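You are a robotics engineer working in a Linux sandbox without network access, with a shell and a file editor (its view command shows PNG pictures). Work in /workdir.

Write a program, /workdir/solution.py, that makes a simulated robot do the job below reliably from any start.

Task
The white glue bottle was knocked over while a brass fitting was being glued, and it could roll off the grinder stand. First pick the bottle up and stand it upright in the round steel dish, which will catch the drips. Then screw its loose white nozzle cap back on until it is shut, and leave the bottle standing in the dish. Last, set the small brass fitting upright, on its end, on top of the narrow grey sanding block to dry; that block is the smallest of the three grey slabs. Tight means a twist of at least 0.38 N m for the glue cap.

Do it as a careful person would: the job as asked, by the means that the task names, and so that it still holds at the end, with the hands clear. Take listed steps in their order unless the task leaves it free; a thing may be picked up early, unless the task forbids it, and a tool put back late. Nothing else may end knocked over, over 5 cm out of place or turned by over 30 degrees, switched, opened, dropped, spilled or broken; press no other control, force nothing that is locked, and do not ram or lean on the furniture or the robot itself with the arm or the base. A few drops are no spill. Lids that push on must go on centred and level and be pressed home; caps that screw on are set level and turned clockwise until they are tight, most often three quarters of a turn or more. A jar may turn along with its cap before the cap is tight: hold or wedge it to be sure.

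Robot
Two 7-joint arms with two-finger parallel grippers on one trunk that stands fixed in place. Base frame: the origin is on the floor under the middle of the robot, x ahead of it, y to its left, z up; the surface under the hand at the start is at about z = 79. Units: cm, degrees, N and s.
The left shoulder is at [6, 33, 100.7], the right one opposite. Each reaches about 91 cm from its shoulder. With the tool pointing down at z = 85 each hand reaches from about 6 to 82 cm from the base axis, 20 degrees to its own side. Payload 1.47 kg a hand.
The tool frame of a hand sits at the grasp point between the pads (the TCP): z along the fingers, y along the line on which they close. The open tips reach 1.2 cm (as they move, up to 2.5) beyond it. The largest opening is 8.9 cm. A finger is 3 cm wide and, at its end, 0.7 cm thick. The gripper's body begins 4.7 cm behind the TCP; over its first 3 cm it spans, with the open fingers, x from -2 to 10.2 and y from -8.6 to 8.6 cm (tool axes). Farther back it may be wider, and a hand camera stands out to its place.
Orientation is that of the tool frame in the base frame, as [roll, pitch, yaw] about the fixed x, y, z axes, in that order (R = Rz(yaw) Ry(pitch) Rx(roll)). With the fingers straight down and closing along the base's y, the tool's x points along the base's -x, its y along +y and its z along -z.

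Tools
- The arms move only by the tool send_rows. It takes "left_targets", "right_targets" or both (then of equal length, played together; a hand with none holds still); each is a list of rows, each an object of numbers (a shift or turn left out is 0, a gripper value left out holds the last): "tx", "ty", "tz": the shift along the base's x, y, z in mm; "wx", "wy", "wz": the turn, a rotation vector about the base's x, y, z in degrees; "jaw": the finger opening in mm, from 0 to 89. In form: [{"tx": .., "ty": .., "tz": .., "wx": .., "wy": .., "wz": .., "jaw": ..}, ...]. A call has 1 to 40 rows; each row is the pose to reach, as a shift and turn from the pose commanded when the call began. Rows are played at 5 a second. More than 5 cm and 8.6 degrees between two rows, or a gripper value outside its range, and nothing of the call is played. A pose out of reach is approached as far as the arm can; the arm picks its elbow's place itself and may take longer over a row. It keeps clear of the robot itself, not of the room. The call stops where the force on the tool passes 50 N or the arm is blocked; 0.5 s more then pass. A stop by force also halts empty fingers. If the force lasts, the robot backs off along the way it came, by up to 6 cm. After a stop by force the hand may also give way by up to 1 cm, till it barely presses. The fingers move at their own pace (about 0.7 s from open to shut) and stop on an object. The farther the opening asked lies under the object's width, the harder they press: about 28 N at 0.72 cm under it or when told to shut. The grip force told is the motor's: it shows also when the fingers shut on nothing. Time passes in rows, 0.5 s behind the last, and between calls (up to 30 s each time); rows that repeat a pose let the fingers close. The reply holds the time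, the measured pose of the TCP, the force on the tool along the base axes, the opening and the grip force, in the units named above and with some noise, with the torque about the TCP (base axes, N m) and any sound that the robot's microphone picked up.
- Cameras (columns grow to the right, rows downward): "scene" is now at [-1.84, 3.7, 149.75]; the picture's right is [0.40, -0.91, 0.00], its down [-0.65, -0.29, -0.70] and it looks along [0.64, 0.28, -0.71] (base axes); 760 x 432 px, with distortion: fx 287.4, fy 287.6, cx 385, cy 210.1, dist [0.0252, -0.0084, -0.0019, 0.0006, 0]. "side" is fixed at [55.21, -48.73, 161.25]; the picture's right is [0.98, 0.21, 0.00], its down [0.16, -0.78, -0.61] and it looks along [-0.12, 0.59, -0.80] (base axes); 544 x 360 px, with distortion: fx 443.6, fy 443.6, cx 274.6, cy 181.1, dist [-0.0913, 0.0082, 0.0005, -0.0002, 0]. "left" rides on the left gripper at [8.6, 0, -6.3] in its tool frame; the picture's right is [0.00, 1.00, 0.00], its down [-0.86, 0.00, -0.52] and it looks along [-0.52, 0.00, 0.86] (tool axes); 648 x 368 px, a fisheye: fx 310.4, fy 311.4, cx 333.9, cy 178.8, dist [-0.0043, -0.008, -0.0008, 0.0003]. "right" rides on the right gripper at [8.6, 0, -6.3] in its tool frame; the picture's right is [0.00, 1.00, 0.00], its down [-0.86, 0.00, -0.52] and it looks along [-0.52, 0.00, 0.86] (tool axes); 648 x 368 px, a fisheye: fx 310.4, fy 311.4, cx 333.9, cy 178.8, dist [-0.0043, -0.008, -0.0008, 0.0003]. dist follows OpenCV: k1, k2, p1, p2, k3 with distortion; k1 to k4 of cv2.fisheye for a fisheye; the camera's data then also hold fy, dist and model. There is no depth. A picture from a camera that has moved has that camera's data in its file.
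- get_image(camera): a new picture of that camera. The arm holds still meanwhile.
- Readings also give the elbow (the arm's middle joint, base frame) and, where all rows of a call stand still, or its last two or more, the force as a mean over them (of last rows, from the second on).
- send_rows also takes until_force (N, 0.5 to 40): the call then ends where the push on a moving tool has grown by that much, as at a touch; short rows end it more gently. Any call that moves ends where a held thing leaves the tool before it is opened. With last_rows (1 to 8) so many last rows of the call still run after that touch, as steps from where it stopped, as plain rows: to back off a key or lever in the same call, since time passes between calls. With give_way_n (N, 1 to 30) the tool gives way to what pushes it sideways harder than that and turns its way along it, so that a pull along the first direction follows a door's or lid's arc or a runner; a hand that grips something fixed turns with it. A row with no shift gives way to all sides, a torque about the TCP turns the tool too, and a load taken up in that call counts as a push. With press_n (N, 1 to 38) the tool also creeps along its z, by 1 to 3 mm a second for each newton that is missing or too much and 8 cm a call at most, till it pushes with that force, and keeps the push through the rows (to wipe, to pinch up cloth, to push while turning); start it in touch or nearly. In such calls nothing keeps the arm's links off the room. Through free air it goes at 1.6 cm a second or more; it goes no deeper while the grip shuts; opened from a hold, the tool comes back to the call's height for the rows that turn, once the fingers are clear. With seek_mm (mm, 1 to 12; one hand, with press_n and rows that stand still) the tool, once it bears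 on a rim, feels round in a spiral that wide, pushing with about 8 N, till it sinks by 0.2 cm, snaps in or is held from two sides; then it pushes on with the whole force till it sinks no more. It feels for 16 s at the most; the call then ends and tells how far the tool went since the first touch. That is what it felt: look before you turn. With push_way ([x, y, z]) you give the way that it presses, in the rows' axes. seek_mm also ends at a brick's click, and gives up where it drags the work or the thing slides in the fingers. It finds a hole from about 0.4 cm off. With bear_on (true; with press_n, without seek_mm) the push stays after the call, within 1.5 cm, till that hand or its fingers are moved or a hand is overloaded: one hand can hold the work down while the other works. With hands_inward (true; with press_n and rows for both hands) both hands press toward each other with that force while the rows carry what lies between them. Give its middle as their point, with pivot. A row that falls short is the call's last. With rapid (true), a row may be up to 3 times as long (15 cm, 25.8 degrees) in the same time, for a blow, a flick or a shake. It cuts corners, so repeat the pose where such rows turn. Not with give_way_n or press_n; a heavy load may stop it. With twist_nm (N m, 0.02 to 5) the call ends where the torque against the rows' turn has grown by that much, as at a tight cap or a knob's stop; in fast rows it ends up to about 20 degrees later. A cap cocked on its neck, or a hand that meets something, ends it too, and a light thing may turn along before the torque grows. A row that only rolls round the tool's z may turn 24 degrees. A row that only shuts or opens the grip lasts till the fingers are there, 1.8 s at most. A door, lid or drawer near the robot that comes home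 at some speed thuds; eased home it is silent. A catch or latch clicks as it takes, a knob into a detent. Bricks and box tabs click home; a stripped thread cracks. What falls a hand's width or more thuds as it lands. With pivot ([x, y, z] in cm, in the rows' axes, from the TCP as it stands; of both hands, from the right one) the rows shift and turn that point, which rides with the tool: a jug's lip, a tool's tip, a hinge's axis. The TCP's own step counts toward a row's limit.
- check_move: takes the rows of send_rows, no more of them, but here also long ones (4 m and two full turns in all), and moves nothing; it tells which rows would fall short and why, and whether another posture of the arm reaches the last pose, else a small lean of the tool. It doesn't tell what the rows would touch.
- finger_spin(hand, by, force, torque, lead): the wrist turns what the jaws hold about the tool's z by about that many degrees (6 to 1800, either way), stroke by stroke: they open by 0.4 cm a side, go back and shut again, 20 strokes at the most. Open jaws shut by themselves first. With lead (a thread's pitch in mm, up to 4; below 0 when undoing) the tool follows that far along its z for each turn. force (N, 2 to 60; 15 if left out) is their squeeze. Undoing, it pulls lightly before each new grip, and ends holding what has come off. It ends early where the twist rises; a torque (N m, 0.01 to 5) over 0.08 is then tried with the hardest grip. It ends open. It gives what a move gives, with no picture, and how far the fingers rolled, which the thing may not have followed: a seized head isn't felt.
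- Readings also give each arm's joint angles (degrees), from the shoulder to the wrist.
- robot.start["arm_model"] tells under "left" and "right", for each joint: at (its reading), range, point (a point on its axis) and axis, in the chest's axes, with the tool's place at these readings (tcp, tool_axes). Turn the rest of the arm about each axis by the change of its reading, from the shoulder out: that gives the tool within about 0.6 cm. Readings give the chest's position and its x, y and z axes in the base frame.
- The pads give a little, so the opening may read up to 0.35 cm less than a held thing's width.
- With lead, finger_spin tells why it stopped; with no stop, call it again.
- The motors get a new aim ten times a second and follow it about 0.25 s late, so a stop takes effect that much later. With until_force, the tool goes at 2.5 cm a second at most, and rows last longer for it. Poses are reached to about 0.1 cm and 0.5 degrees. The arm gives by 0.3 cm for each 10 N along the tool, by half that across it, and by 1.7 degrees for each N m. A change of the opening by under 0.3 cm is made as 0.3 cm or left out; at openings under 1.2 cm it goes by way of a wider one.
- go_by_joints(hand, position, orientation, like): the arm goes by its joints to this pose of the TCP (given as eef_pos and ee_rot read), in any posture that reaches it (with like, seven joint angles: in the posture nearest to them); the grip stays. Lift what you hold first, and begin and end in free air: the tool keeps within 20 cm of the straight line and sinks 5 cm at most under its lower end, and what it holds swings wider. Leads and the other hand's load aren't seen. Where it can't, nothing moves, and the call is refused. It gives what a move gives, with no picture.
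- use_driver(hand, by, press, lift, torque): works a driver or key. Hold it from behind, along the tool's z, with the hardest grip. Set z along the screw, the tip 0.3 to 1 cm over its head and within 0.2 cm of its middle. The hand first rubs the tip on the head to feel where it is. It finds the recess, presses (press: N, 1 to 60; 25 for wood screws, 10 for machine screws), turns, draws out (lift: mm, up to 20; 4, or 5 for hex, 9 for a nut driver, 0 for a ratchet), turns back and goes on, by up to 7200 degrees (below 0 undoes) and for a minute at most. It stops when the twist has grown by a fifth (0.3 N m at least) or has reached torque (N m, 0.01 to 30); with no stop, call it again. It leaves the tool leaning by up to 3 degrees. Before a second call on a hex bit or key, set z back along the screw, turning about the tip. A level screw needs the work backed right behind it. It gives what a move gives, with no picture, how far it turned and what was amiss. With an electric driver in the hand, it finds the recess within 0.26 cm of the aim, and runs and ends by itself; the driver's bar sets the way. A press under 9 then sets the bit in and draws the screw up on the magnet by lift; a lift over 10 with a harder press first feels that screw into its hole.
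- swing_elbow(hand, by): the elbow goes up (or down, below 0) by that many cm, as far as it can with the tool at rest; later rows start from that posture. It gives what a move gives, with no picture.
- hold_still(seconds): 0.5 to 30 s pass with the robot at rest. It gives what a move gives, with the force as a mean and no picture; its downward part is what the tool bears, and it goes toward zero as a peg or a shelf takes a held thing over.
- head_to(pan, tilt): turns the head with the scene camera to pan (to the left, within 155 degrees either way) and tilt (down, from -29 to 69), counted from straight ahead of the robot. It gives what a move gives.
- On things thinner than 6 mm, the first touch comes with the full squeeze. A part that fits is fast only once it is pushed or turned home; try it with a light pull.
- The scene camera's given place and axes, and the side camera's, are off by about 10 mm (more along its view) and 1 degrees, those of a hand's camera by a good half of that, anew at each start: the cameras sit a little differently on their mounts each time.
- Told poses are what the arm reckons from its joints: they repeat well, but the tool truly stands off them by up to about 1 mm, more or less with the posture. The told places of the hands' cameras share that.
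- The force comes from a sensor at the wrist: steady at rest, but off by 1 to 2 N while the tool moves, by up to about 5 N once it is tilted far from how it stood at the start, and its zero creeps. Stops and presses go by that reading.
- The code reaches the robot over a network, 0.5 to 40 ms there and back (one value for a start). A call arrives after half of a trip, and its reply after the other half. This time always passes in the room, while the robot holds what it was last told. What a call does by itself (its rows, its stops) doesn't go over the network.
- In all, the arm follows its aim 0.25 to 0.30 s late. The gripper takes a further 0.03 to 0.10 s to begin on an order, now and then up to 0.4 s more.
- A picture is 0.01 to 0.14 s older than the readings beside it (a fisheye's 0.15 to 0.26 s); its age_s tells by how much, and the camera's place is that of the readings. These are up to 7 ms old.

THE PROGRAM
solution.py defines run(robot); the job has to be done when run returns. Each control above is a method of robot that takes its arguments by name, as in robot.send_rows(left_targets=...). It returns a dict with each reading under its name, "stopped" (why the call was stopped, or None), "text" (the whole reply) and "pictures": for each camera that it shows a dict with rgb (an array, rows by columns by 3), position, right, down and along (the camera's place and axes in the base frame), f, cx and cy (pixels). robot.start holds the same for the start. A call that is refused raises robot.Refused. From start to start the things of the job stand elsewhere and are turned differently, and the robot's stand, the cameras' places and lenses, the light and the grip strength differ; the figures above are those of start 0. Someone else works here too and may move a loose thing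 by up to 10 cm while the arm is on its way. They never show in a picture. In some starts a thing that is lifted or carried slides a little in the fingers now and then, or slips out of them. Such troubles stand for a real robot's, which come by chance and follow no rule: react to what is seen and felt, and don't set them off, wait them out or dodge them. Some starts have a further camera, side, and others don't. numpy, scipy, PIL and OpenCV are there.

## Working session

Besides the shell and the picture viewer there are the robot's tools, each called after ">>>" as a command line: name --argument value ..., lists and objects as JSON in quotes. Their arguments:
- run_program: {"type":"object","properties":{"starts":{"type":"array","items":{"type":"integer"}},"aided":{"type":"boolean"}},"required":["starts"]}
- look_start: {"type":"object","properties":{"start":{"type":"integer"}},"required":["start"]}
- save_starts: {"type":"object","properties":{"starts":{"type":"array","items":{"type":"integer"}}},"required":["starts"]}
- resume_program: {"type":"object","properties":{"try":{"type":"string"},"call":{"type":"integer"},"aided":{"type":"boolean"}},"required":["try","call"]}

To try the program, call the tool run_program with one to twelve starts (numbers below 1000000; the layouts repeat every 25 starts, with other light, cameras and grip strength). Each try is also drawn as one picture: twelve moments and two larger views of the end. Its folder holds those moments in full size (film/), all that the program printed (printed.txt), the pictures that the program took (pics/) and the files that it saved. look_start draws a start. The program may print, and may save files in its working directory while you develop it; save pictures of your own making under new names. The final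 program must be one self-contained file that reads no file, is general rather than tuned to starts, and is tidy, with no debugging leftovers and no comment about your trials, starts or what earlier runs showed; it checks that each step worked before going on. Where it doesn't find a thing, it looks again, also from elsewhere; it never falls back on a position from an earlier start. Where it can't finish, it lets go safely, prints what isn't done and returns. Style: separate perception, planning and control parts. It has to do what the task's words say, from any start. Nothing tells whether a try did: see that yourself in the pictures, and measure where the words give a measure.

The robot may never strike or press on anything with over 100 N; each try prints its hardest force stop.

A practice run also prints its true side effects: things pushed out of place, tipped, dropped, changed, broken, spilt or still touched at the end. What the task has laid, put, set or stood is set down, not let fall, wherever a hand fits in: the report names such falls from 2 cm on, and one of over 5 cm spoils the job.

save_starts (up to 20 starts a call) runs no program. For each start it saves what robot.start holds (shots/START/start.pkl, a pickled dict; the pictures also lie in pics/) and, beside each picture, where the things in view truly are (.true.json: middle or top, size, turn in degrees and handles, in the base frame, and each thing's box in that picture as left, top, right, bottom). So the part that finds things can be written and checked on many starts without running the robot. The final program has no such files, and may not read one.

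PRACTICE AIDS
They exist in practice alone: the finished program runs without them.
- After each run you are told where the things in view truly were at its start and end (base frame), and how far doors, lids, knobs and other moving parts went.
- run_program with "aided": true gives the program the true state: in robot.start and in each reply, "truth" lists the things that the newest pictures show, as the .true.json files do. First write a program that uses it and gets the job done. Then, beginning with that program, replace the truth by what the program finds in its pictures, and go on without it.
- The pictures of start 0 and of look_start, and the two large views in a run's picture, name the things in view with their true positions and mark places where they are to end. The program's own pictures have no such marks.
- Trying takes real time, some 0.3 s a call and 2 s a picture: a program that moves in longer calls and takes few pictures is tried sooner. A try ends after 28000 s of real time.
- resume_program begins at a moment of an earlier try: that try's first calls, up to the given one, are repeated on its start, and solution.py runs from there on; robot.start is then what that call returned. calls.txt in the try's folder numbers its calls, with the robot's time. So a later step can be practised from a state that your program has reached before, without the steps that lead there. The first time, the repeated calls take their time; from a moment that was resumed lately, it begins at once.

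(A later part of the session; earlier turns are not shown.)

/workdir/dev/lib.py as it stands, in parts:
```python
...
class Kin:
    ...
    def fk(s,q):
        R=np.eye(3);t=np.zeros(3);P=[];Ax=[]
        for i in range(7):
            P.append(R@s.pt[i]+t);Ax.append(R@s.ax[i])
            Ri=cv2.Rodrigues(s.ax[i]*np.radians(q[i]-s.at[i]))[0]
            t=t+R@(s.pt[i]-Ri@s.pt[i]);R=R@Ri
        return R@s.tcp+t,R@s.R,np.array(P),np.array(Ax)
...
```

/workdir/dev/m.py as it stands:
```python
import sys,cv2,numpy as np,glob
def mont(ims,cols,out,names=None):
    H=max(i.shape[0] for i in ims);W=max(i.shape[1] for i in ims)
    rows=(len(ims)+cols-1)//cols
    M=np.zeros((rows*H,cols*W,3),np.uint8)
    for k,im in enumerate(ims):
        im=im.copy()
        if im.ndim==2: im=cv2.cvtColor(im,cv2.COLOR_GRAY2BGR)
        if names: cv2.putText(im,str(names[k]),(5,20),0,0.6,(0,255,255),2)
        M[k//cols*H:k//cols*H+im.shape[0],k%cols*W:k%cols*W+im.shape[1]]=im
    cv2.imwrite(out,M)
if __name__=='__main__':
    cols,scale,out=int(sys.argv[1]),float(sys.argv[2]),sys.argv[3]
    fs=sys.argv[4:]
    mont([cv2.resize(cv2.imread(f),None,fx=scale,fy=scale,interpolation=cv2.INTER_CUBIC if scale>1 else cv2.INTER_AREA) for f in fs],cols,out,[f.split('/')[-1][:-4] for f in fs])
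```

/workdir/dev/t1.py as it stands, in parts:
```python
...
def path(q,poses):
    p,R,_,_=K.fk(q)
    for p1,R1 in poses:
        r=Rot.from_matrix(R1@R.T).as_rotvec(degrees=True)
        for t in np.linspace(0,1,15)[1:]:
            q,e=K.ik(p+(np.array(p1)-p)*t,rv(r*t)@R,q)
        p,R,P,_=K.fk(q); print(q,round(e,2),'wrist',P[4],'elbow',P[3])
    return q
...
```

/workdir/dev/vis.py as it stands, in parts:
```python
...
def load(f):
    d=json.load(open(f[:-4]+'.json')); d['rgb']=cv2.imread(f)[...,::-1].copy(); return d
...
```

```bash
cd /workdir; ls; ls dev runs; cat dev/lib.py; cat dev/vis.py
```

```text
dev
pics
runs
shots
solution.py
start0
dev:
__pycache__
crop.py
lib.py
m.py
mont.py
summ.py
t1.py
t2.py
t3.py
t4.py
t5.py
t6.py
vis.py

runs:
003_start0
004_start0
005_start0
006_start0
007_start0
008_start0
009_start9
010_start0
import numpy as np, cv2, pickle
from scipy.spatial.transform import Rotation as Rot
def rpy(a): return Rot.from_euler('xyz',a,degrees=True).as_matrix()
def rv(v): return Rot.from_rotvec(np.asarray(v,float),degrees=True).as_matrix()
def tool(yaw=0,lean=0,roll=0):
    """down-pointing tool, camera toward robot at yaw 0; lean>0 points the fingers forward"""
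    return rv([0,0,yaw])@rv([0,-lean,0])@np.diag([-1.,1,-1])@rv([0,0,roll])
class Kin:
    def __init__(s,start,hand):
        m=start['arm_model'][hand]; c=np.array(start['chest position']); A=np.array(start['chest axes']).T
        s.at=np.array(m['at']); s.rng=np.array(m['range']); s.pt=np.array(m['point'])@A.T+c
        s.ax=np.array(m['axis'])@A.T; s.ax/=np.linalg.norm(s.ax,axis=1)[:,None]
        s.tcp=A@np.array(m['tcp'])+c; s.R=A@np.array(m['tool_axes']).T
    def fk(s,q):
        R=np.eye(3);t=np.zeros(3);P=[];Ax=[]
        for i in range(7):
            P.append(R@s.pt[i]+t);Ax.append(R@s.ax[i])
            Ri=cv2.Rodrigues(s.ax[i]*np.radians(q[i]-s.at[i]))[0]
            t=t+R@(s.pt[i]-Ri@s.pt[i]);R=R@Ri
        return R@s.tcp+t,R@s.R,np.array(P),np.array(Ax)
    def ik(s,p,R,q,n=60):
        q=np.array(q,float)
        for _ in range(n):
            pp,RR,P,A=s.fk(q)
            e=np.r_[p-pp,20*cv2.Rodrigues(R@RR.T)[0].ravel()]
            if np.linalg.norm(e)<0.02: break
            J=np.vstack([np.cross(A,pp-P).T,20*A.T])
            dq=J.T@np.linalg.solve(J@J.T+1*np.eye(6),e)
            q=np.clip(q+np.degrees(dq)*min(1,0.3/np.abs(dq).max()),s.rng[:,0],s.rng[:,1])
        return q,np.linalg.norm(e)
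class Bot:
    def __init__(s,robot): s.r=robot; s.s=dict(robot.start)
    def call(s,name,**k):
        r=getattr(s.r,name)(**k); s.s.update(r); return r
    def pose(s,h): return np.array(s.s[h+'_eef_pos']),rpy(s.s[h+'_ee_rot'])
    def move(s,h,p=None,R=None,jaw=None,v=3.,w=7.,**k):
        p0,R0=s.pose(h); p=p0 if p is None else np.array(p,float); R=R0 if R is None else R
        d=p-p0; r=Rot.from_matrix(R@R0.T).as_rotvec(degrees=True)
        n=max(1,int(np.ceil(max(np.linalg.norm(d)/v,np.linalg.norm(r)/w))))
        m=min(n,40)
        rows=[dict(zip(['tx','ty','tz','wx','wy','wz'],map(float,np.r_[d*10,r]*(i+1)/n))) for i in range(m)]
        if jaw is not None:
            for x in rows: x['jaw']=jaw
        res=s.call('send_rows',**{h+'_targets':rows},**k)
        if res['stopped']: print('STOP',res['stopped'])
        elif n>40: return s.move(h,p,R,jaw,v,w,**k)
        return res
    def jaw(s,h,j): return s.call('send_rows',**{h+'_targets':[{'jaw':j}]})
    def pic(s,c): return s.call('get_image',camera=c)['pictures'][c]
    def show(s,h,tag=''):
        print(tag,h,s.s['t'],*[s.s[h+k] for k in('_eef_pos','_ee_rot','_ft_force','_moment','_width','_finger_force','_joint angles')])
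    def truth(s,n):
        for t in s.s['truth']:
            if t['name']==n: return t
def extra(r):
    return [l for l in r['text'].split('\n') if not any(l.startswith(k) for k in('t:','left_','right_','chest','head pan','left joints','right joints'))]
import numpy as np, cv2, json, glob
from scipy.optimize import least_squares
def load(f):
    d=json.load(open(f[:-4]+'.json')); d['rgb']=cv2.imread(f)[...,::-1].copy(); return d
class View:
    def __init__(s,d):
        s.rgb=d['rgb']; s.p0=np.array(d['position'],float)
        R=np.array([d['right'],d['down'],d['along']],float).T; u,_,vt=np.linalg.svd(R); s.R0=u@vt
        s.f=np.array([d['f'],d['fy']]); s.c=np.array([d['cx'],d['cy']]); s.k=np.array(d['dist'])
        s.mount(np.zeros(6))
    def mount(s,m):
        s.R=s.R0@cv2.Rodrigues(np.radians(m[:3]))[0]; s.p=s.p0+s.R0@m[3:]
    def project(s,P):
        Q=(P-s.p)@s.R; r=np.hypot(Q[...,0],Q[...,1])+1e-9; t=np.arctan2(r,Q[...,2]); t2=t*t; k=s.k
        g=t*(1+t2*(k[0]+t2*(k[1]+t2*(k[2]+t2*k[3]))))/r
        return Q[...,:2]*g[...,None]*s.f+s.c
    def local(s,uv):
        m=(uv-s.c)/s.f; d=np.hypot(m[...,0],m[...,1])+1e-9; t=d.copy(); k=s.k
        for _ in range(8):
            t2=t*t; t=d/(1+t2*(k[0]+t2*(k[1]+t2*(k[2]+t2*k[3]))))
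        return np.concatenate([m*(np.sin(t)/d)[...,None],np.cos(t)[...,None]],-1)
    def rays(s,uv): return s.local(uv)@s.R.T
```

```bash
cd /workdir; cat dev/t3.py; cat dev/t5.py; cat dev/t6.py; cat solution.py
```

```text
import sys,time,pickle; sys.path.insert(0,'dev')
from vis import *
np.set_printoptions(precision=3,suppress=True,linewidth=200)
S=pickle.load(open(sys.argv[1]+'/survey.pkl','rb'))
V=[View(s[1]) for s in S]; cam=[int(s[0]=='left') for s in S]
sift=cv2.SIFT_create(contrastThreshold=0.015)
F=[]
for v in V:
    g=cv2.cvtColor(v.rgb,cv2.COLOR_RGB2GRAY)
    mask=(cv2.erode(cv2.blur(v.rgb.max(2),(5,5)),np.ones((9,9)))>12).astype(np.uint8); mask[225:,90:240]=0; mask[225:,435:580]=0
    kp,de=sift.detectAndCompute(g,mask); uv=np.array([k.pt for k in kp])-0.25
    F.append((v.local(uv),de))
def pairs(ids):
    M=[]
    for i in ids:
        for j in ids:
            if j<=i or np.linalg.norm(V[i].p0-V[j].p0)<3: continue
            m=cv2.BFMatcher().knnMatch(F[i][1],F[j][1],2)
            m=np.array([(a.queryIdx,a.trainIdx) for a,b in m if a.distance<0.7*b.distance])
            if len(m)>8: M.append((i,j,F[i][0][m[:,0]],F[j][0][m[:,1]]))
    return M
def res(x,M,wz=0):
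    for v,c in zip(V,cam): v.mount(x[6*c:6*c+6])
    out=[];Z=[]
    for i,j,a,b in M:
        a=a@V[i].R.T;b=b@V[j].R.T;t=V[j].p-V[i].p
        na=np.cross(t,a);nb=np.cross(t,b); n=np.cross(a,b)
        out.append(310*np.sum(na*b,1)/np.sqrt((na**2).sum(1)+(nb**2).sum(1)))
        d=np.sum(nb*n,1)/np.sum(n*n,1); Z.append(V[i].p[2]+d*a[:,2]-79)
    if wz is None: return np.concatenate(Z)
    return np.concatenate(out+[x/0.6*0.4]+([wz*np.concatenate(Z)] if wz else []))
t=time.time();M=pairs(range(16));print(time.time()-t)
for name,MM,wz in(('all',M,0),('all+z',M,2),('own',[m for m in M if cam[m[0]]==cam[m[1]]],0),('own+z',[m for m in M if cam[m[0]]==cam[m[1]]],2)):
    x=np.zeros(12); t=time.time()
    for sc,w in ((3,0),(1,0),(0.4,wz)):
        r=least_squares(res,x,args=(MM,w),loss='cauchy',f_scale=sc); x=r.x
    e=res(x,MM); z=res(x,MM,None); print(name,x,len(e),np.median(np.abs(e)),np.median(z[abs(z)<0.6]),np.mean(abs(z)<0.6),time.time()-t)
    if name=='all+z': pickle.dump(x,open(sys.argv[1]+'/mount.pkl','wb'))
import sys,time,pickle; sys.path.insert(0,'dev')
from vis import *
from scipy import ndimage as ndi
S=pickle.load(open(sys.argv[1]+'/survey.pkl','rb')); x=pickle.load(open(sys.argv[1]+'/mount.pkl','rb'))
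V=[View(s[1]) for s in S]
for v,s in zip(V,S): c=int(s[0]=='left'); v.mount(x[6*c:6*c+6])
def prep(v):
    h,w=v.rgb.shape[:2]; uv=np.dstack(np.meshgrid(np.arange(w),np.arange(h))).astype(float)
    v.ray=v.rays(uv).astype(np.float32)
    m=np.ones((h,w),np.uint8); m[np.hypot(*(uv-v.c).transpose(2,0,1))>315]=0
    cv2.fillPoly(m,[np.array(p) for p in ([(175,228),(215,228),(232,290),(215,368),(80,368),(110,320)],[(495,228),(455,228),(438,290),(455,368),(600,368),(560,320)])],0)
    v.ok=m; v.g=(255*(cv2.GaussianBlur(v.rgb,(0,0),0.6)/255.)**0.7).astype(np.uint8)
for v in V: prep(v)
def depth(a,b,f=300,N=176):
    base=np.linalg.norm(b.p-a.p); e=(b.p-a.p)/base; y=np.cross(a.R[:,2],e); y/=np.linalg.norm(y); z=np.cross(e,y)
    A=np.array([e,y,z]); L=a.ray@A.T.astype(np.float32)
    al=np.arcsin(np.clip(L[...,0],-1,1)); be=np.arctan2(L[...,1],L[...,2])
    a0=al.min()-N/f; b0=be.min()
    ga,gb=np.meshgrid(np.arange(a0,al.max(),1/f),np.arange(b0,be.max(),1/f))
    D=np.dstack([np.sin(ga),np.cos(ga)*np.sin(gb),np.cos(ga)*np.cos(gb)])@A
    ims=[];oks=[]
    for v in(a,b):
        uv=v.project(v.p+D).astype(np.float32); ims.append(cv2.remap(v.g,uv,None,cv2.INTER_LINEAR)); oks.append(cv2.remap(v.ok,uv,None,cv2.INTER_NEAREST))
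    sg=cv2.StereoSGBM_create(0,N,3,P1=150,P2=1200,disp12MaxDiff=1,uniquenessRatio=10,speckleWindowSize=120,speckleRange=2,preFilterCap=31,mode=cv2.STEREO_SGBM_MODE_HH)
    d=sg.compute(*ims).astype(np.float32)/16
    col=np.clip(np.arange(d.shape[1])-d,0,None).astype(int)
    d[(oks[0]==0)|(np.take_along_axis(oks[1],np.minimum(col,d.shape[1]-1),1)==0)]=-1
    d=cv2.remap(d,((al-a0)*f).astype(np.float32),((be-b0)*f).astype(np.float32),cv2.INTER_NEAREST)/f
    return np.where(d>0.01,base*np.cos(al-d)/np.sin(np.maximum(d,0.01)),np.nan)
t=time.time(); maps=[]
for i,v in enumerate(V):
    o=sorted([s for s in V if s is not v],key=lambda s:np.linalg.norm(s.p-v.p)+15*np.linalg.norm(s.R[:,2]-v.R[:,2])+(100 if np.linalg.norm(s.p-v.p)<3 else 0))[:2]
    for s in o: maps.append((v,depth(v,s)))
print(time.time()-t)
P=[]
for v,r in maps:
    p=(v.p+v.ray*r[...,None])[::2,::2].reshape(-1,3); p=p[(p[:,2]>78)&(p[:,0]>22)&(p[:,0]<100)&(np.abs(p[:,1])<60)]; P.append(p)
P=np.concatenate(P); _,k,n=np.unique((P/0.4).astype(int)@[1,1000,1000000],return_index=True,return_counts=True); P=P[k]; print(len(P))
sup=np.zeros(len(P));con=np.zeros(len(P))
for v,r in maps:
    uv=np.round(v.project(P)).astype(int); ins=(uv>=0).all(1)&(uv<r.shape[::-1]).all(1); uv[~ins]=0
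    dd=np.where(ins,r[uv[:,1],uv[:,0]],np.nan)-np.linalg.norm(P-v.p,axis=1)
    sup+=np.abs(dd)<0.6; con+=dd>1.5
good=(sup>=3)&(sup>con)
P=P[good]; print(time.time()-t,len(P)); pickle.dump(P,open(sys.argv[1]+'/cloud.pkl','wb'))
def hm(P,out,res=0.5):
    H=np.zeros((int(80/res),int(120/res)),np.float32)
    i=((100-P[:,0])/res).astype(int);j=((55-P[:,1])/res).astype(int);k=(i>=0)&(j>=0)&(i<H.shape[0])&(j<H.shape[1])
    np.maximum.at(H,(i[k],j[k]),P[k,2])
    im=cv2.applyColorMap(np.clip((H-78)*7,0,255).astype(np.uint8),cv2.COLORMAP_TURBO); im[H==0]=0
    return cv2.resize(im,None,fx=4,fy=4,interpolation=0)
from m import mont
ims=[]
for v,r in [maps[k] for k in (6,8,10)]:
    z=v.p[2]+v.ray[...,2]*r; im=cv2.applyColorMap(np.clip((np.nan_to_num(z)-78)*7,0,255).astype(np.uint8),cv2.COLORMAP_TURBO); im[np.isnan(z)]=0; ims.append(cv2.resize(im,(376,213)))
cv2.imwrite('/tmp/a.png',np.hstack([hm(P,0)[:639],np.vstack(ims)]))
import sys,pickle; sys.path.insert(0,'dev')
from vis import *
from m import mont
ims=[];st=[]
for i in range(40):
    s=pickle.load(open(f'shots/{i}/start.pkl','rb')); th={t['name']:t for t in json.load(open(f'shots/{i}/pics/000_right.true.json'))['things']}
    for h in ('right','left'):
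        v=View(s['pictures'][h])
        if 'brass fitting' not in th: continue
        c=np.array(th['brass fitting']['centre']); 
        gx,gy=np.meshgrid(np.arange(-14,8,0.1),np.arange(-19,9,0.1),indexing='ij')
        uv=v.project(c+np.dstack([gx,gy,0*gx])).astype(np.float32); o=cv2.remap(v.rgb,uv,None,1)
        w=np.median(o[80:120,80:130].reshape(-1,3),0); st.append((i,h,w))
        if (i,h) in [(0,'right'),(19,'right'),(8,'right'),(3,'left'),(5,'right'),(12,'right'),(24,'right'),(31,'right')]:
            f=np.log(cv2.GaussianBlur(o,(0,0),1).astype(float)+8)
            g=lambda a:np.clip(a,0,255).astype(np.uint8)
            ims.append([o[...,::-1],g((f[...,2]-3.3)*110),g((2*f[...,1]-f[...,2]-f[...,0])*200+60)])
W=np.array([w for _,_,w in st if w.min()>5]); print(W.min(0),np.median(W,0),W.max(0)); r=np.log(W[:,[0,2]]/W[:,[1]]); print(r.min(0),r.mean(0),r.max(0))
mont([x for k in range(3) for x in [im[k] for im in ims[:6]]],6,'/tmp/a.png')
import sys; sys.path.insert(0,'/workdir/dev')
from lib import *
def run(robot):
    b=Bot(robot)
    def st(tag):
        r=b.call('hold_still',seconds=0.5)
        print(tag,r['right_eef_pos'],r['right_mean force'],r['right_moment'][2],r['right_width'],end=' | ')
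    def tr():
        b.pic('side'); t=b.truth('glue cap'); print(t['centre'],t['yaw'],t['tilt'])
    st('start'); print()
    for d,tilt in ((0.7,0),(0.5,0),(0.35,0),(0.2,0),(0,10),(0,5)):
        print('---',d,tilt)
        R=rv([0,tilt,0])@tool(0); foot=np.array([53+d,-10.7,98.2]); p=foot-2.75*R[:,2]
        b.move('right',p,R); b.move('right',p-[0,0,2],v=0.1,until_force=6); st('down'); tr()
        piv=(2.75*R[:,2]).tolist(); ax=-R[:,2]
        r=b.call('send_rows',right_targets=[dict(zip(('wx','wy','wz'),(-ax*8*(i+1)).tolist())) for i in range(10)],press_n=5,twist_nm=0.25); st('turn '+str(r['stopped'])); tr()
        r=b.call('send_rows',right_targets=[{'tz':1.*(i+1)} for i in range(6)]); st('pull'); tr()
        b.call('send_rows',right_targets=[{'tz':-1.*(i+1)} for i in range(4)])
        b.call('send_rows',right_targets=[dict(zip(('wx','wy','wz'),(ax*8*(i+1)).tolist())) for i in range(11)])
        r=b.call('send_rows',right_targets=[{'tz':2.*(i+1)} for i in range(8)],until_force=12); st('off'); tr()
```

View /workdir/start0/pics/000_scene.png

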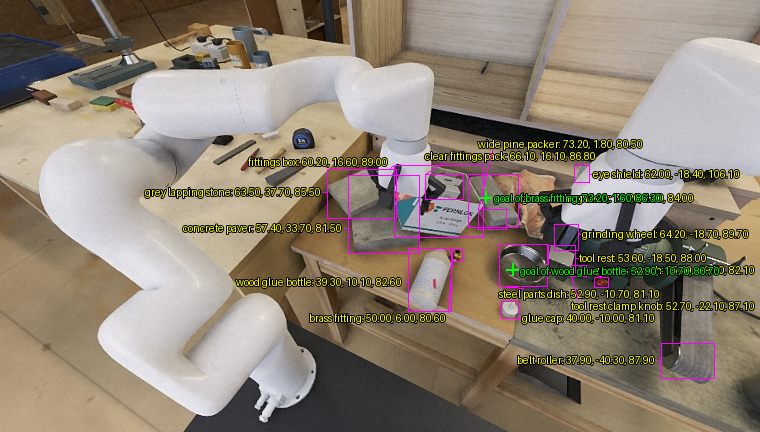

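View /workdir/start0/pics/000_side.png

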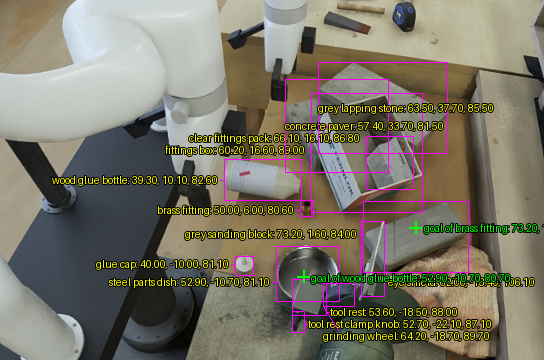

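```bash
cd /workdir; cat dev/m.py dev/crop.py; ls runs/009_start9 runs/009_start9/pics runs/006_start0 runs/006_start0/pics; python3 -c "
import json
d=json.load(open('shots/0/pics/000_side.true.json'))
for t in d['things']: print(t)
print([k for k in d])
"
```

```text
import sys,cv2,numpy as np,glob
def mont(ims,cols,out,names=None):
    H=max(i.shape[0] for i in ims);W=max(i.shape[1] for i in ims)
    rows=(len(ims)+cols-1)//cols
    M=np.zeros((rows*H,cols*W,3),np.uint8)
    for k,im in enumerate(ims):
        im=im.copy()
        if im.ndim==2: im=cv2.cvtColor(im,cv2.COLOR_GRAY2BGR)
        if names: cv2.putText(im,str(names[k]),(5,20),0,0.6,(0,255,255),2)
        M[k//cols*H:k//cols*H+im.shape[0],k%cols*W:k%cols*W+im.shape[1]]=im
    cv2.imwrite(out,M)
if __name__=='__main__':
    cols,scale,out=int(sys.argv[1]),float(sys.argv[2]),sys.argv[3]
    fs=sys.argv[4:]
    mont([cv2.resize(cv2.imread(f),None,fx=scale,fy=scale,interpolation=cv2.INTER_CUBIC if scale>1 else cv2.INTER_AREA) for f in fs],cols,out,[f.split('/')[-1][:-4] for f in fs])
import sys,cv2
from m import mont
cols,scale,out=int(sys.argv[1]),float(sys.argv[2]),sys.argv[3]
x0,y0,x1,y1=map(int,sys.argv[4].split(','))
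fs=sys.argv[5:]
mont([cv2.resize(cv2.imread(f)[y0:y1,x0:x1],None,fx=scale,fy=scale,interpolation=cv2.INTER_CUBIC) for f in fs],cols,out,[f.split('/')[-1][:-4] for f in fs])
runs/006_start0:
calls.txt
film
film.png
pics
printed.txt
solution.py

runs/006_start0/pics:
049_scene.json
049_scene.png
053_side.json
053_side.png
057_side.json
057_side.png
061_right.json
061_right.png
065_right.json
065_right.png
068_right.json
068_right.png
069_side.json
069_side.png
073_right.json
073_right.png
074_side.json
074_side.png
078_right.json
078_right.png
079_side.json
079_side.png

runs/009_start9:
calls.txt
cloud.pkl
film
film.png
mount.pkl
pics
printed.txt
solution.py
survey.pkl

runs/009_start9/pics:
000_left.json
000_left.png
000_right.json
000_right.png
000_scene.json
000_scene.png
000_side.json
000_side.png
008_right.json
008_right.png
012_right.json
012_right.png
015_right.json
015_right.png
019_right.json
019_right.png
022_right.json
022_right.png
026_right.json
026_right.png
029_right.json
029_right.png
033_right.json
033_right.png
038_left.json
038_left.png
041_left.json
041_left.png
045_left.json
045_left.png
048_left.json
048_left.png
051_left.json
051_left.png
055_left.json
055_left.png
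058_left.json
058_left.png
062_left.json
062_left.png
{'name': 'wood glue bottle', 'centre': [39.3, 10.1, 82.6], 'size': [7.2, 7.2, 16.6], 'yaw': -90.0, 'tilt': 90, 'foot_top_z': [78.4, 86.7], 'box': [224, 159, 301, 200]}
{'name': 'steel parts dish', 'centre': [52.9, -10.7, 81.1], 'size': [12.0, 11.7, 4.2], 'yaw': -174.0, 'tilt': 0, 'foot_top_z': [79.0, 83.2], 'box': [276, 246, 339, 301]}
{'name': 'brass fitting', 'centre': [50.0, 6.0, 80.6], 'size': [2.8, 2.4, 3.2], 'yaw': -90.0, 'tilt': 0, 'foot_top_z': [79.0, 82.2], 'box': [300, 200, 313, 216]}
{'name': 'grey sanding block', 'centre': [73.2, 1.6, 84.0], 'size': [20.0, 8.3, 4.0], 'yaw': -145.0, 'tilt': 0, 'foot_top_z': [82.0, 86.0], 'box': [363, 201, 468, 272]}
{'name': 'fittings box', 'centre': [60.2, 16.6, 89.0], 'size': [19.0, 14.2, 14.0], 'yaw': -57.0, 'tilt': 22, 'foot_top_z': [79.0, 99.1], 'box': [311, 93, 422, 212]}
{'name': 'eye shield', 'centre': [62.0, -18.4, 106.1], 'handles': [[62.0, -18.4, 109.0]], 'moves': 'turns', 'axis': [-0.12, -0.99, 0.0], 'pivot': [62.0, -18.4, 102.4], 'now': 0.0, 'shut_open': [100.0, 0.0], 'box': [361, 221, 384, 296]}
{'name': 'tool rest', 'centre': [53.6, -18.5, 88.0], 'moves': 'slides', 'axis': [-0.99, 0.12, 0.0], 'now': 0.0, 'shut_open': [0.0, 2.2], 'box': [292, 279, 326, 315]}
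{'name': 'clear fittings pack', 'centre': [66.1, 16.1, 86.8], 'size': [9.6, 3.2, 12.0], 'yaw': -57.0, 'tilt': 22, 'foot_top_z': [79.4, 94.1], 'box': [366, 136, 413, 189]}
{'name': 'concrete paver', 'centre': [57.4, 33.7, 81.5], 'size': [19.0, 30.0, 5.0], 'yaw': -57.0, 'tilt': 0, 'foot_top_z': [79.0, 84.0], 'box': [285, 79, 388, 172]}
{'name': 'tool rest clamp knob', 'centre': [52.7, -22.1, 87.1], 'handles': [[52.7, -22.5, 87.1]], 'moves': 'turns', 'axis': [0.12, 0.99, 0.0], 'pivot': [52.9, -20.5, 87.1], 'now': 180.0, 'shut_open': [0.0, 180.0], 'box': [292, 311, 304, 332]}
{'name': 'glue cap', 'centre': [40.0, -10.0, 81.1], 'size': [3.6, 3.6, 4.2], 'yaw': -90.0, 'tilt': 0, 'foot_top_z': [79.0, 83.2], 'box': [235, 256, 253, 275]}
{'name': 'grey lapping stone', 'centre': [63.5, 37.7, 85.5], 'size': [29.0, 15.0, 3.0], 'yaw': -31.0, 'tilt': 0, 'foot_top_z': [84.0, 87.0], 'box': [318, 62, 447, 153]}
{'name': 'grinding wheel', 'centre': [64.2, -18.7, 89.7], 'moves': 'turns', 'axis': [-0.12, -0.99, 0.0], 'pivot': [64.2, -18.7, 89.7], 'now': 0.0, 'shut_open': [0.0, 360.0], 'box': [323, 283, 354, 306]}
{'name': 'belt roller', 'centre': [37.9, -40.3, 87.9], 'moves': 'turns', 'axis': [-0.12, -0.99, 0.0], 'pivot': [37.9, -40.2, 87.9], 'now': 0.0, 'shut_open': [0.0, 360.0]}
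{'name': 'grinder switch', 'centre': [55.7, -29.5, 82.1], 'moves': 'turns', 'axis': [0.12, 0.99, 0.0], 'pivot': [56.0, -29.6, 82.2], 'now': -14.0, 'shut_open': [-14.0, 14.0]}
{'name': 'wide pine packer', 'centre': [73.2, 1.8, 80.5], 'size': [16.0, 6.0, 3.0], 'yaw': -145.0, 'tilt': 0, 'foot_top_z': [79.0, 82.0]}
['time_s', 'things']
```

```bash
cd /workdir; python3 dev/m.py 3 0.8 /tmp/a.png runs/009_start9/pics/0{08,15,19,22,29,33}_right.png runs/009_start9/pics/0{38,45,48,51,58,62}_left.png
```

```text
(no output)
```

View /tmp/a.png

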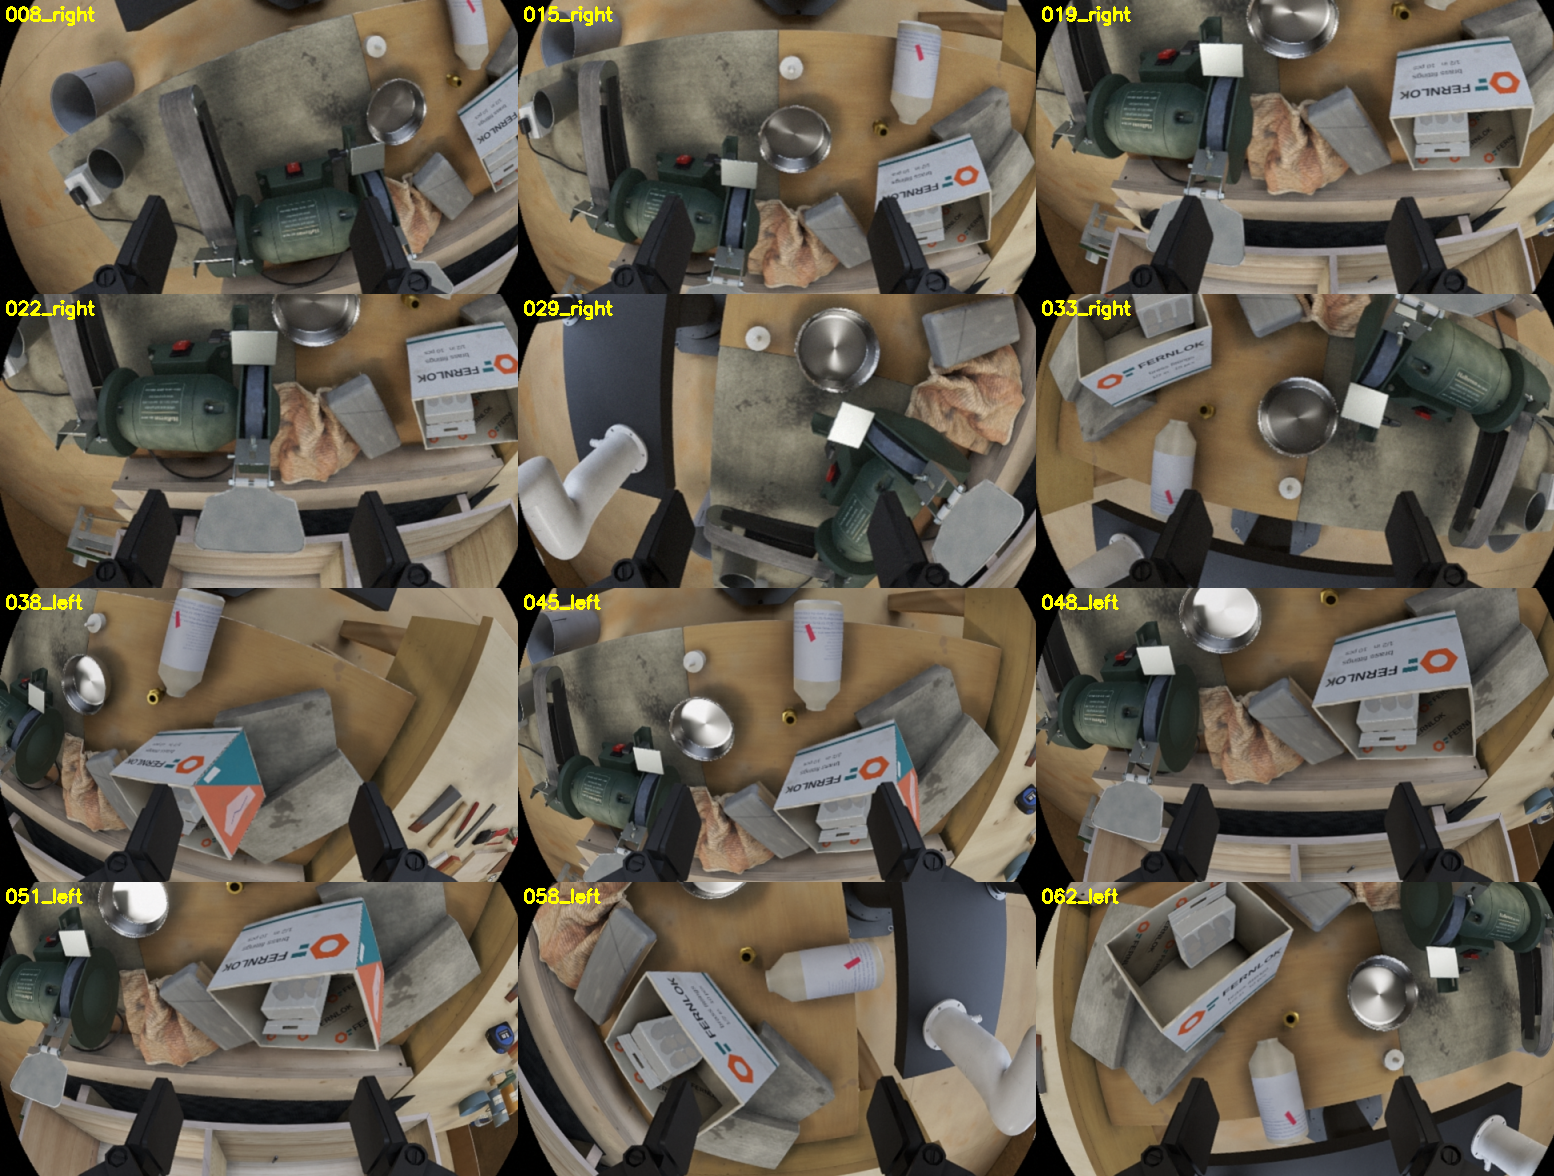

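```bash
cd /workdir; python3 -c "
import sys,pickle,json; sys.path.insert(0,'dev')
from lib import *
np.set_printoptions(precision=1,suppress=True,linewidth=200)
s=pickle.load(open('shots/0/start.pkl','rb'))
print([k for k in s]); print(s['pictures']['left'].keys())
for h in ('left','right'):
    k=Kin(s,h); print(k.rng.tolist()); p,R,P,A=k.fk(k.at); print(np.c_[P,A]); print(p, s[h+'_elbow'])
for i in range(25):
    th={}
    for c in ('scene','left','right'):
        th.update({t['name']:t for t in json.load(open(f'shots/{i}/pics/000_{c}.true.json'))['things']})
    s=pickle.load(open(f'shots/{i}/start.pkl','rb'))
    b=np.array(th['wood glue bottle']['centre'])
    print(i,b[:2]-[39.3,10.1],np.array(th['steel parts dish']['centre'])[:2]-b[:2]+[39.3,10.1],s['left_eef_pos'],s['right_eef_pos'],s['left_ee_rot'][2],'side' in s['pictures'])
"; python3 dev/m.py 3 0.6 /tmp/a.png runs/003_start0/pics/0{09,11,13,15}_right.png runs/006_start0/pics/06{1,5}_right.png
```

```text
['stopped', 'text', 't', 'left_eef_pos', 'left_ee_rot', 'left_ft_force', 'left_moment', 'left_width', 'left_finger_force', 'left_joint angles', 'left_elbow', 'right_eef_pos', 'right_ee_rot', 'right_ft_force', 'right_moment', 'right_width', 'right_finger_force', 'right_joint angles', 'right_elbow', 'chest position', 'chest axes', 'head pan, tilt', 'pictures', 'arm_model']
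dict_keys(['position', 'right', 'down', 'along', 'f', 'cx', 'cy', 'fy', 'dist', 'model', 'age_s', 'rgb'])
[[-175.0, 175.0], [-116.0, 118.0], [-175.0, 175.0], [-3.0, 181.0], [-175.0, 175.0], [-95.0, 178.0], [-175.0, 175.0]]
[[  6.   33.  100.7   0.    0.   -1. ]
 [  6.   33.  100.7   1.   -0.1   0. ]
 [  7.4  52.2 122.8  -0.   -0.7  -0.8]
 [ 11.5  49.6 124.8   0.6   0.6  -0.5]
 [ 36.9  25.7 128.5  -0.6   0.8   0.1]
 [ 36.9  25.7 128.5   0.8   0.6   0. ]
 [ 41.8  19.9 118.8  -0.   -0.    1. ]]
[ 41.8  19.9 103.9] [11.49, 49.69, 124.8]
[[-175.0, 175.0], [-116.0, 118.0], [-175.0, 175.0], [-3.0, 181.0], [-175.0, 175.0], [-95.0, 178.0], [-175.0, 175.0]]
[[  6.  -33.  100.7   0.    0.    1. ]
 [  6.  -33.  100.7  -0.8   0.5   0. ]
 [  0.4 -41.5 128.2  -0.2  -0.3   0.9]
 [  4.4 -38.5 129.9  -0.6   0.8   0.1]
 [ 31.3 -16.9 136.4   0.8   0.6  -0. ]
 [ 31.3 -16.9 136.4  -0.6   0.8  -0. ]
 [ 37.2 -12.  126.7   0.    0.   -1. ]]
[ 37.2 -12.  111.7] [4.31, -38.51, 129.91]
0 [0. 0.] [ 52.9 -10.7] [41.79, 19.91, 103.87] [37.21, -12.04, 111.7] 180.0 True
1 [-5.  5.] [50.4 -5.8] [44.58, 35.3, 103.82] [45.35, -9.23, 104.38] 179.9 True
2 [5. 0.] [55.3 -6.7] [49.42, 30.54, 102.41] [37.93, -9.54, 108.57] -180.0 True
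3 [-5.  5.] [ 51.8 -11. ] [40.71, 22.11, 105.53] [37.78, -10.19, 106.05] 180.0 True
4 [5. 5.] [50.4 -9.6] [37.82, 26.61, 107.67] [38.09, -9.23, 109.95] -179.9 True
5 [0. 0.] [53.3 -8. ] [40.99, 21.53, 103.22] [36.3, -14.6, 108.13] 180.0 True
6 [0. 0.] [52.2 -9.6] [34.93, 17.6, 112.03] [43.47, -15.92, 107.13] 179.7 True
7 [0. 5.] [52.9 -7.9] [44.01, 31.43, 106.05] [38.53, -6.87, 109.25] -179.9 True
8 [-5. -5.] [ 49.8 -10.5] [37.52, 11.27, 106.57] [42.95, -17.16, 104.17] -180.0 True
9 [-5.  5.] [51.4 -9.3] [40.51, 30.28, 104.39] [52.48, -8.36, 104.92] 179.9 True
10 [ 5. -5.] [51.9 -8.9] [44.01, 14.12, 102.32] [43.52, -16.02, 102.64] -180.0 True
11 [5. 0.] [ 51.8 -11.3] [39.95, 23.39, 108.04] [43.81, -14.81, 106.26] -180.0 True
12 [-5.  0.] [51.4 -9.2] [36.59, 14.0, 109.31] [37.97, -9.49, 107.47] -180.0 True
13 [0. 5.] [ 50.5 -10.1] [36.66, 28.22, 107.78] [44.55, -12.51, 105.76] 180.0 True
14 [0. 5.] [50.7 -6.5] [41.09, 21.35, 109.14] [37.87, -9.88, 112.16] 180.0 True
15 [-5.  0.] [ 51.6 -10.4] [34.26, 18.98, 110.66] [36.58, -13.98, 112.69] -179.9 True
16 [ 0. -5.] [50.1 -9.8] [44.63, 12.18, 103.09] [41.08, -21.38, 103.06] 179.9 True
17 [0. 0.] [50.  -5.7] [36.24, 14.96, 109.21] [35.69, -16.11, 112.66] -180.0 True
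18 [ 5. -5.] [52.  -9.1] [37.24, 12.05, 107.44] [42.5, -18.34, 103.88] 179.9 True
19 [ 0. -5.] [ 39.5 -23.7] [44.13, 14.03, 102.26] [42.77, -26.32, 104.4] -180.0 True
20 [5. 0.] [52.1 -9.4] [35.72, 16.08, 109.21] [44.33, -13.37, 104.97] -180.0 True
21 [0. 0.] [ 49.7 -11.9] [35.2, 17.16, 112.92] [41.77, -19.98, 106.86] 180.0 True
22 [0. 0.] [ 49.6 -10.4] [42.61, 18.15, 102.53] [37.35, -11.83, 113.14] -180.0 True
23 [5. 5.] [51.2 -7.7] [40.31, 28.23, 103.22] [44.63, -12.23, 104.88] 179.9 True
24 [0. 5.] [55.  -4.3] [39.61, 23.95, 109.26] [37.84, -10.04, 109.18] 180.0 True
```

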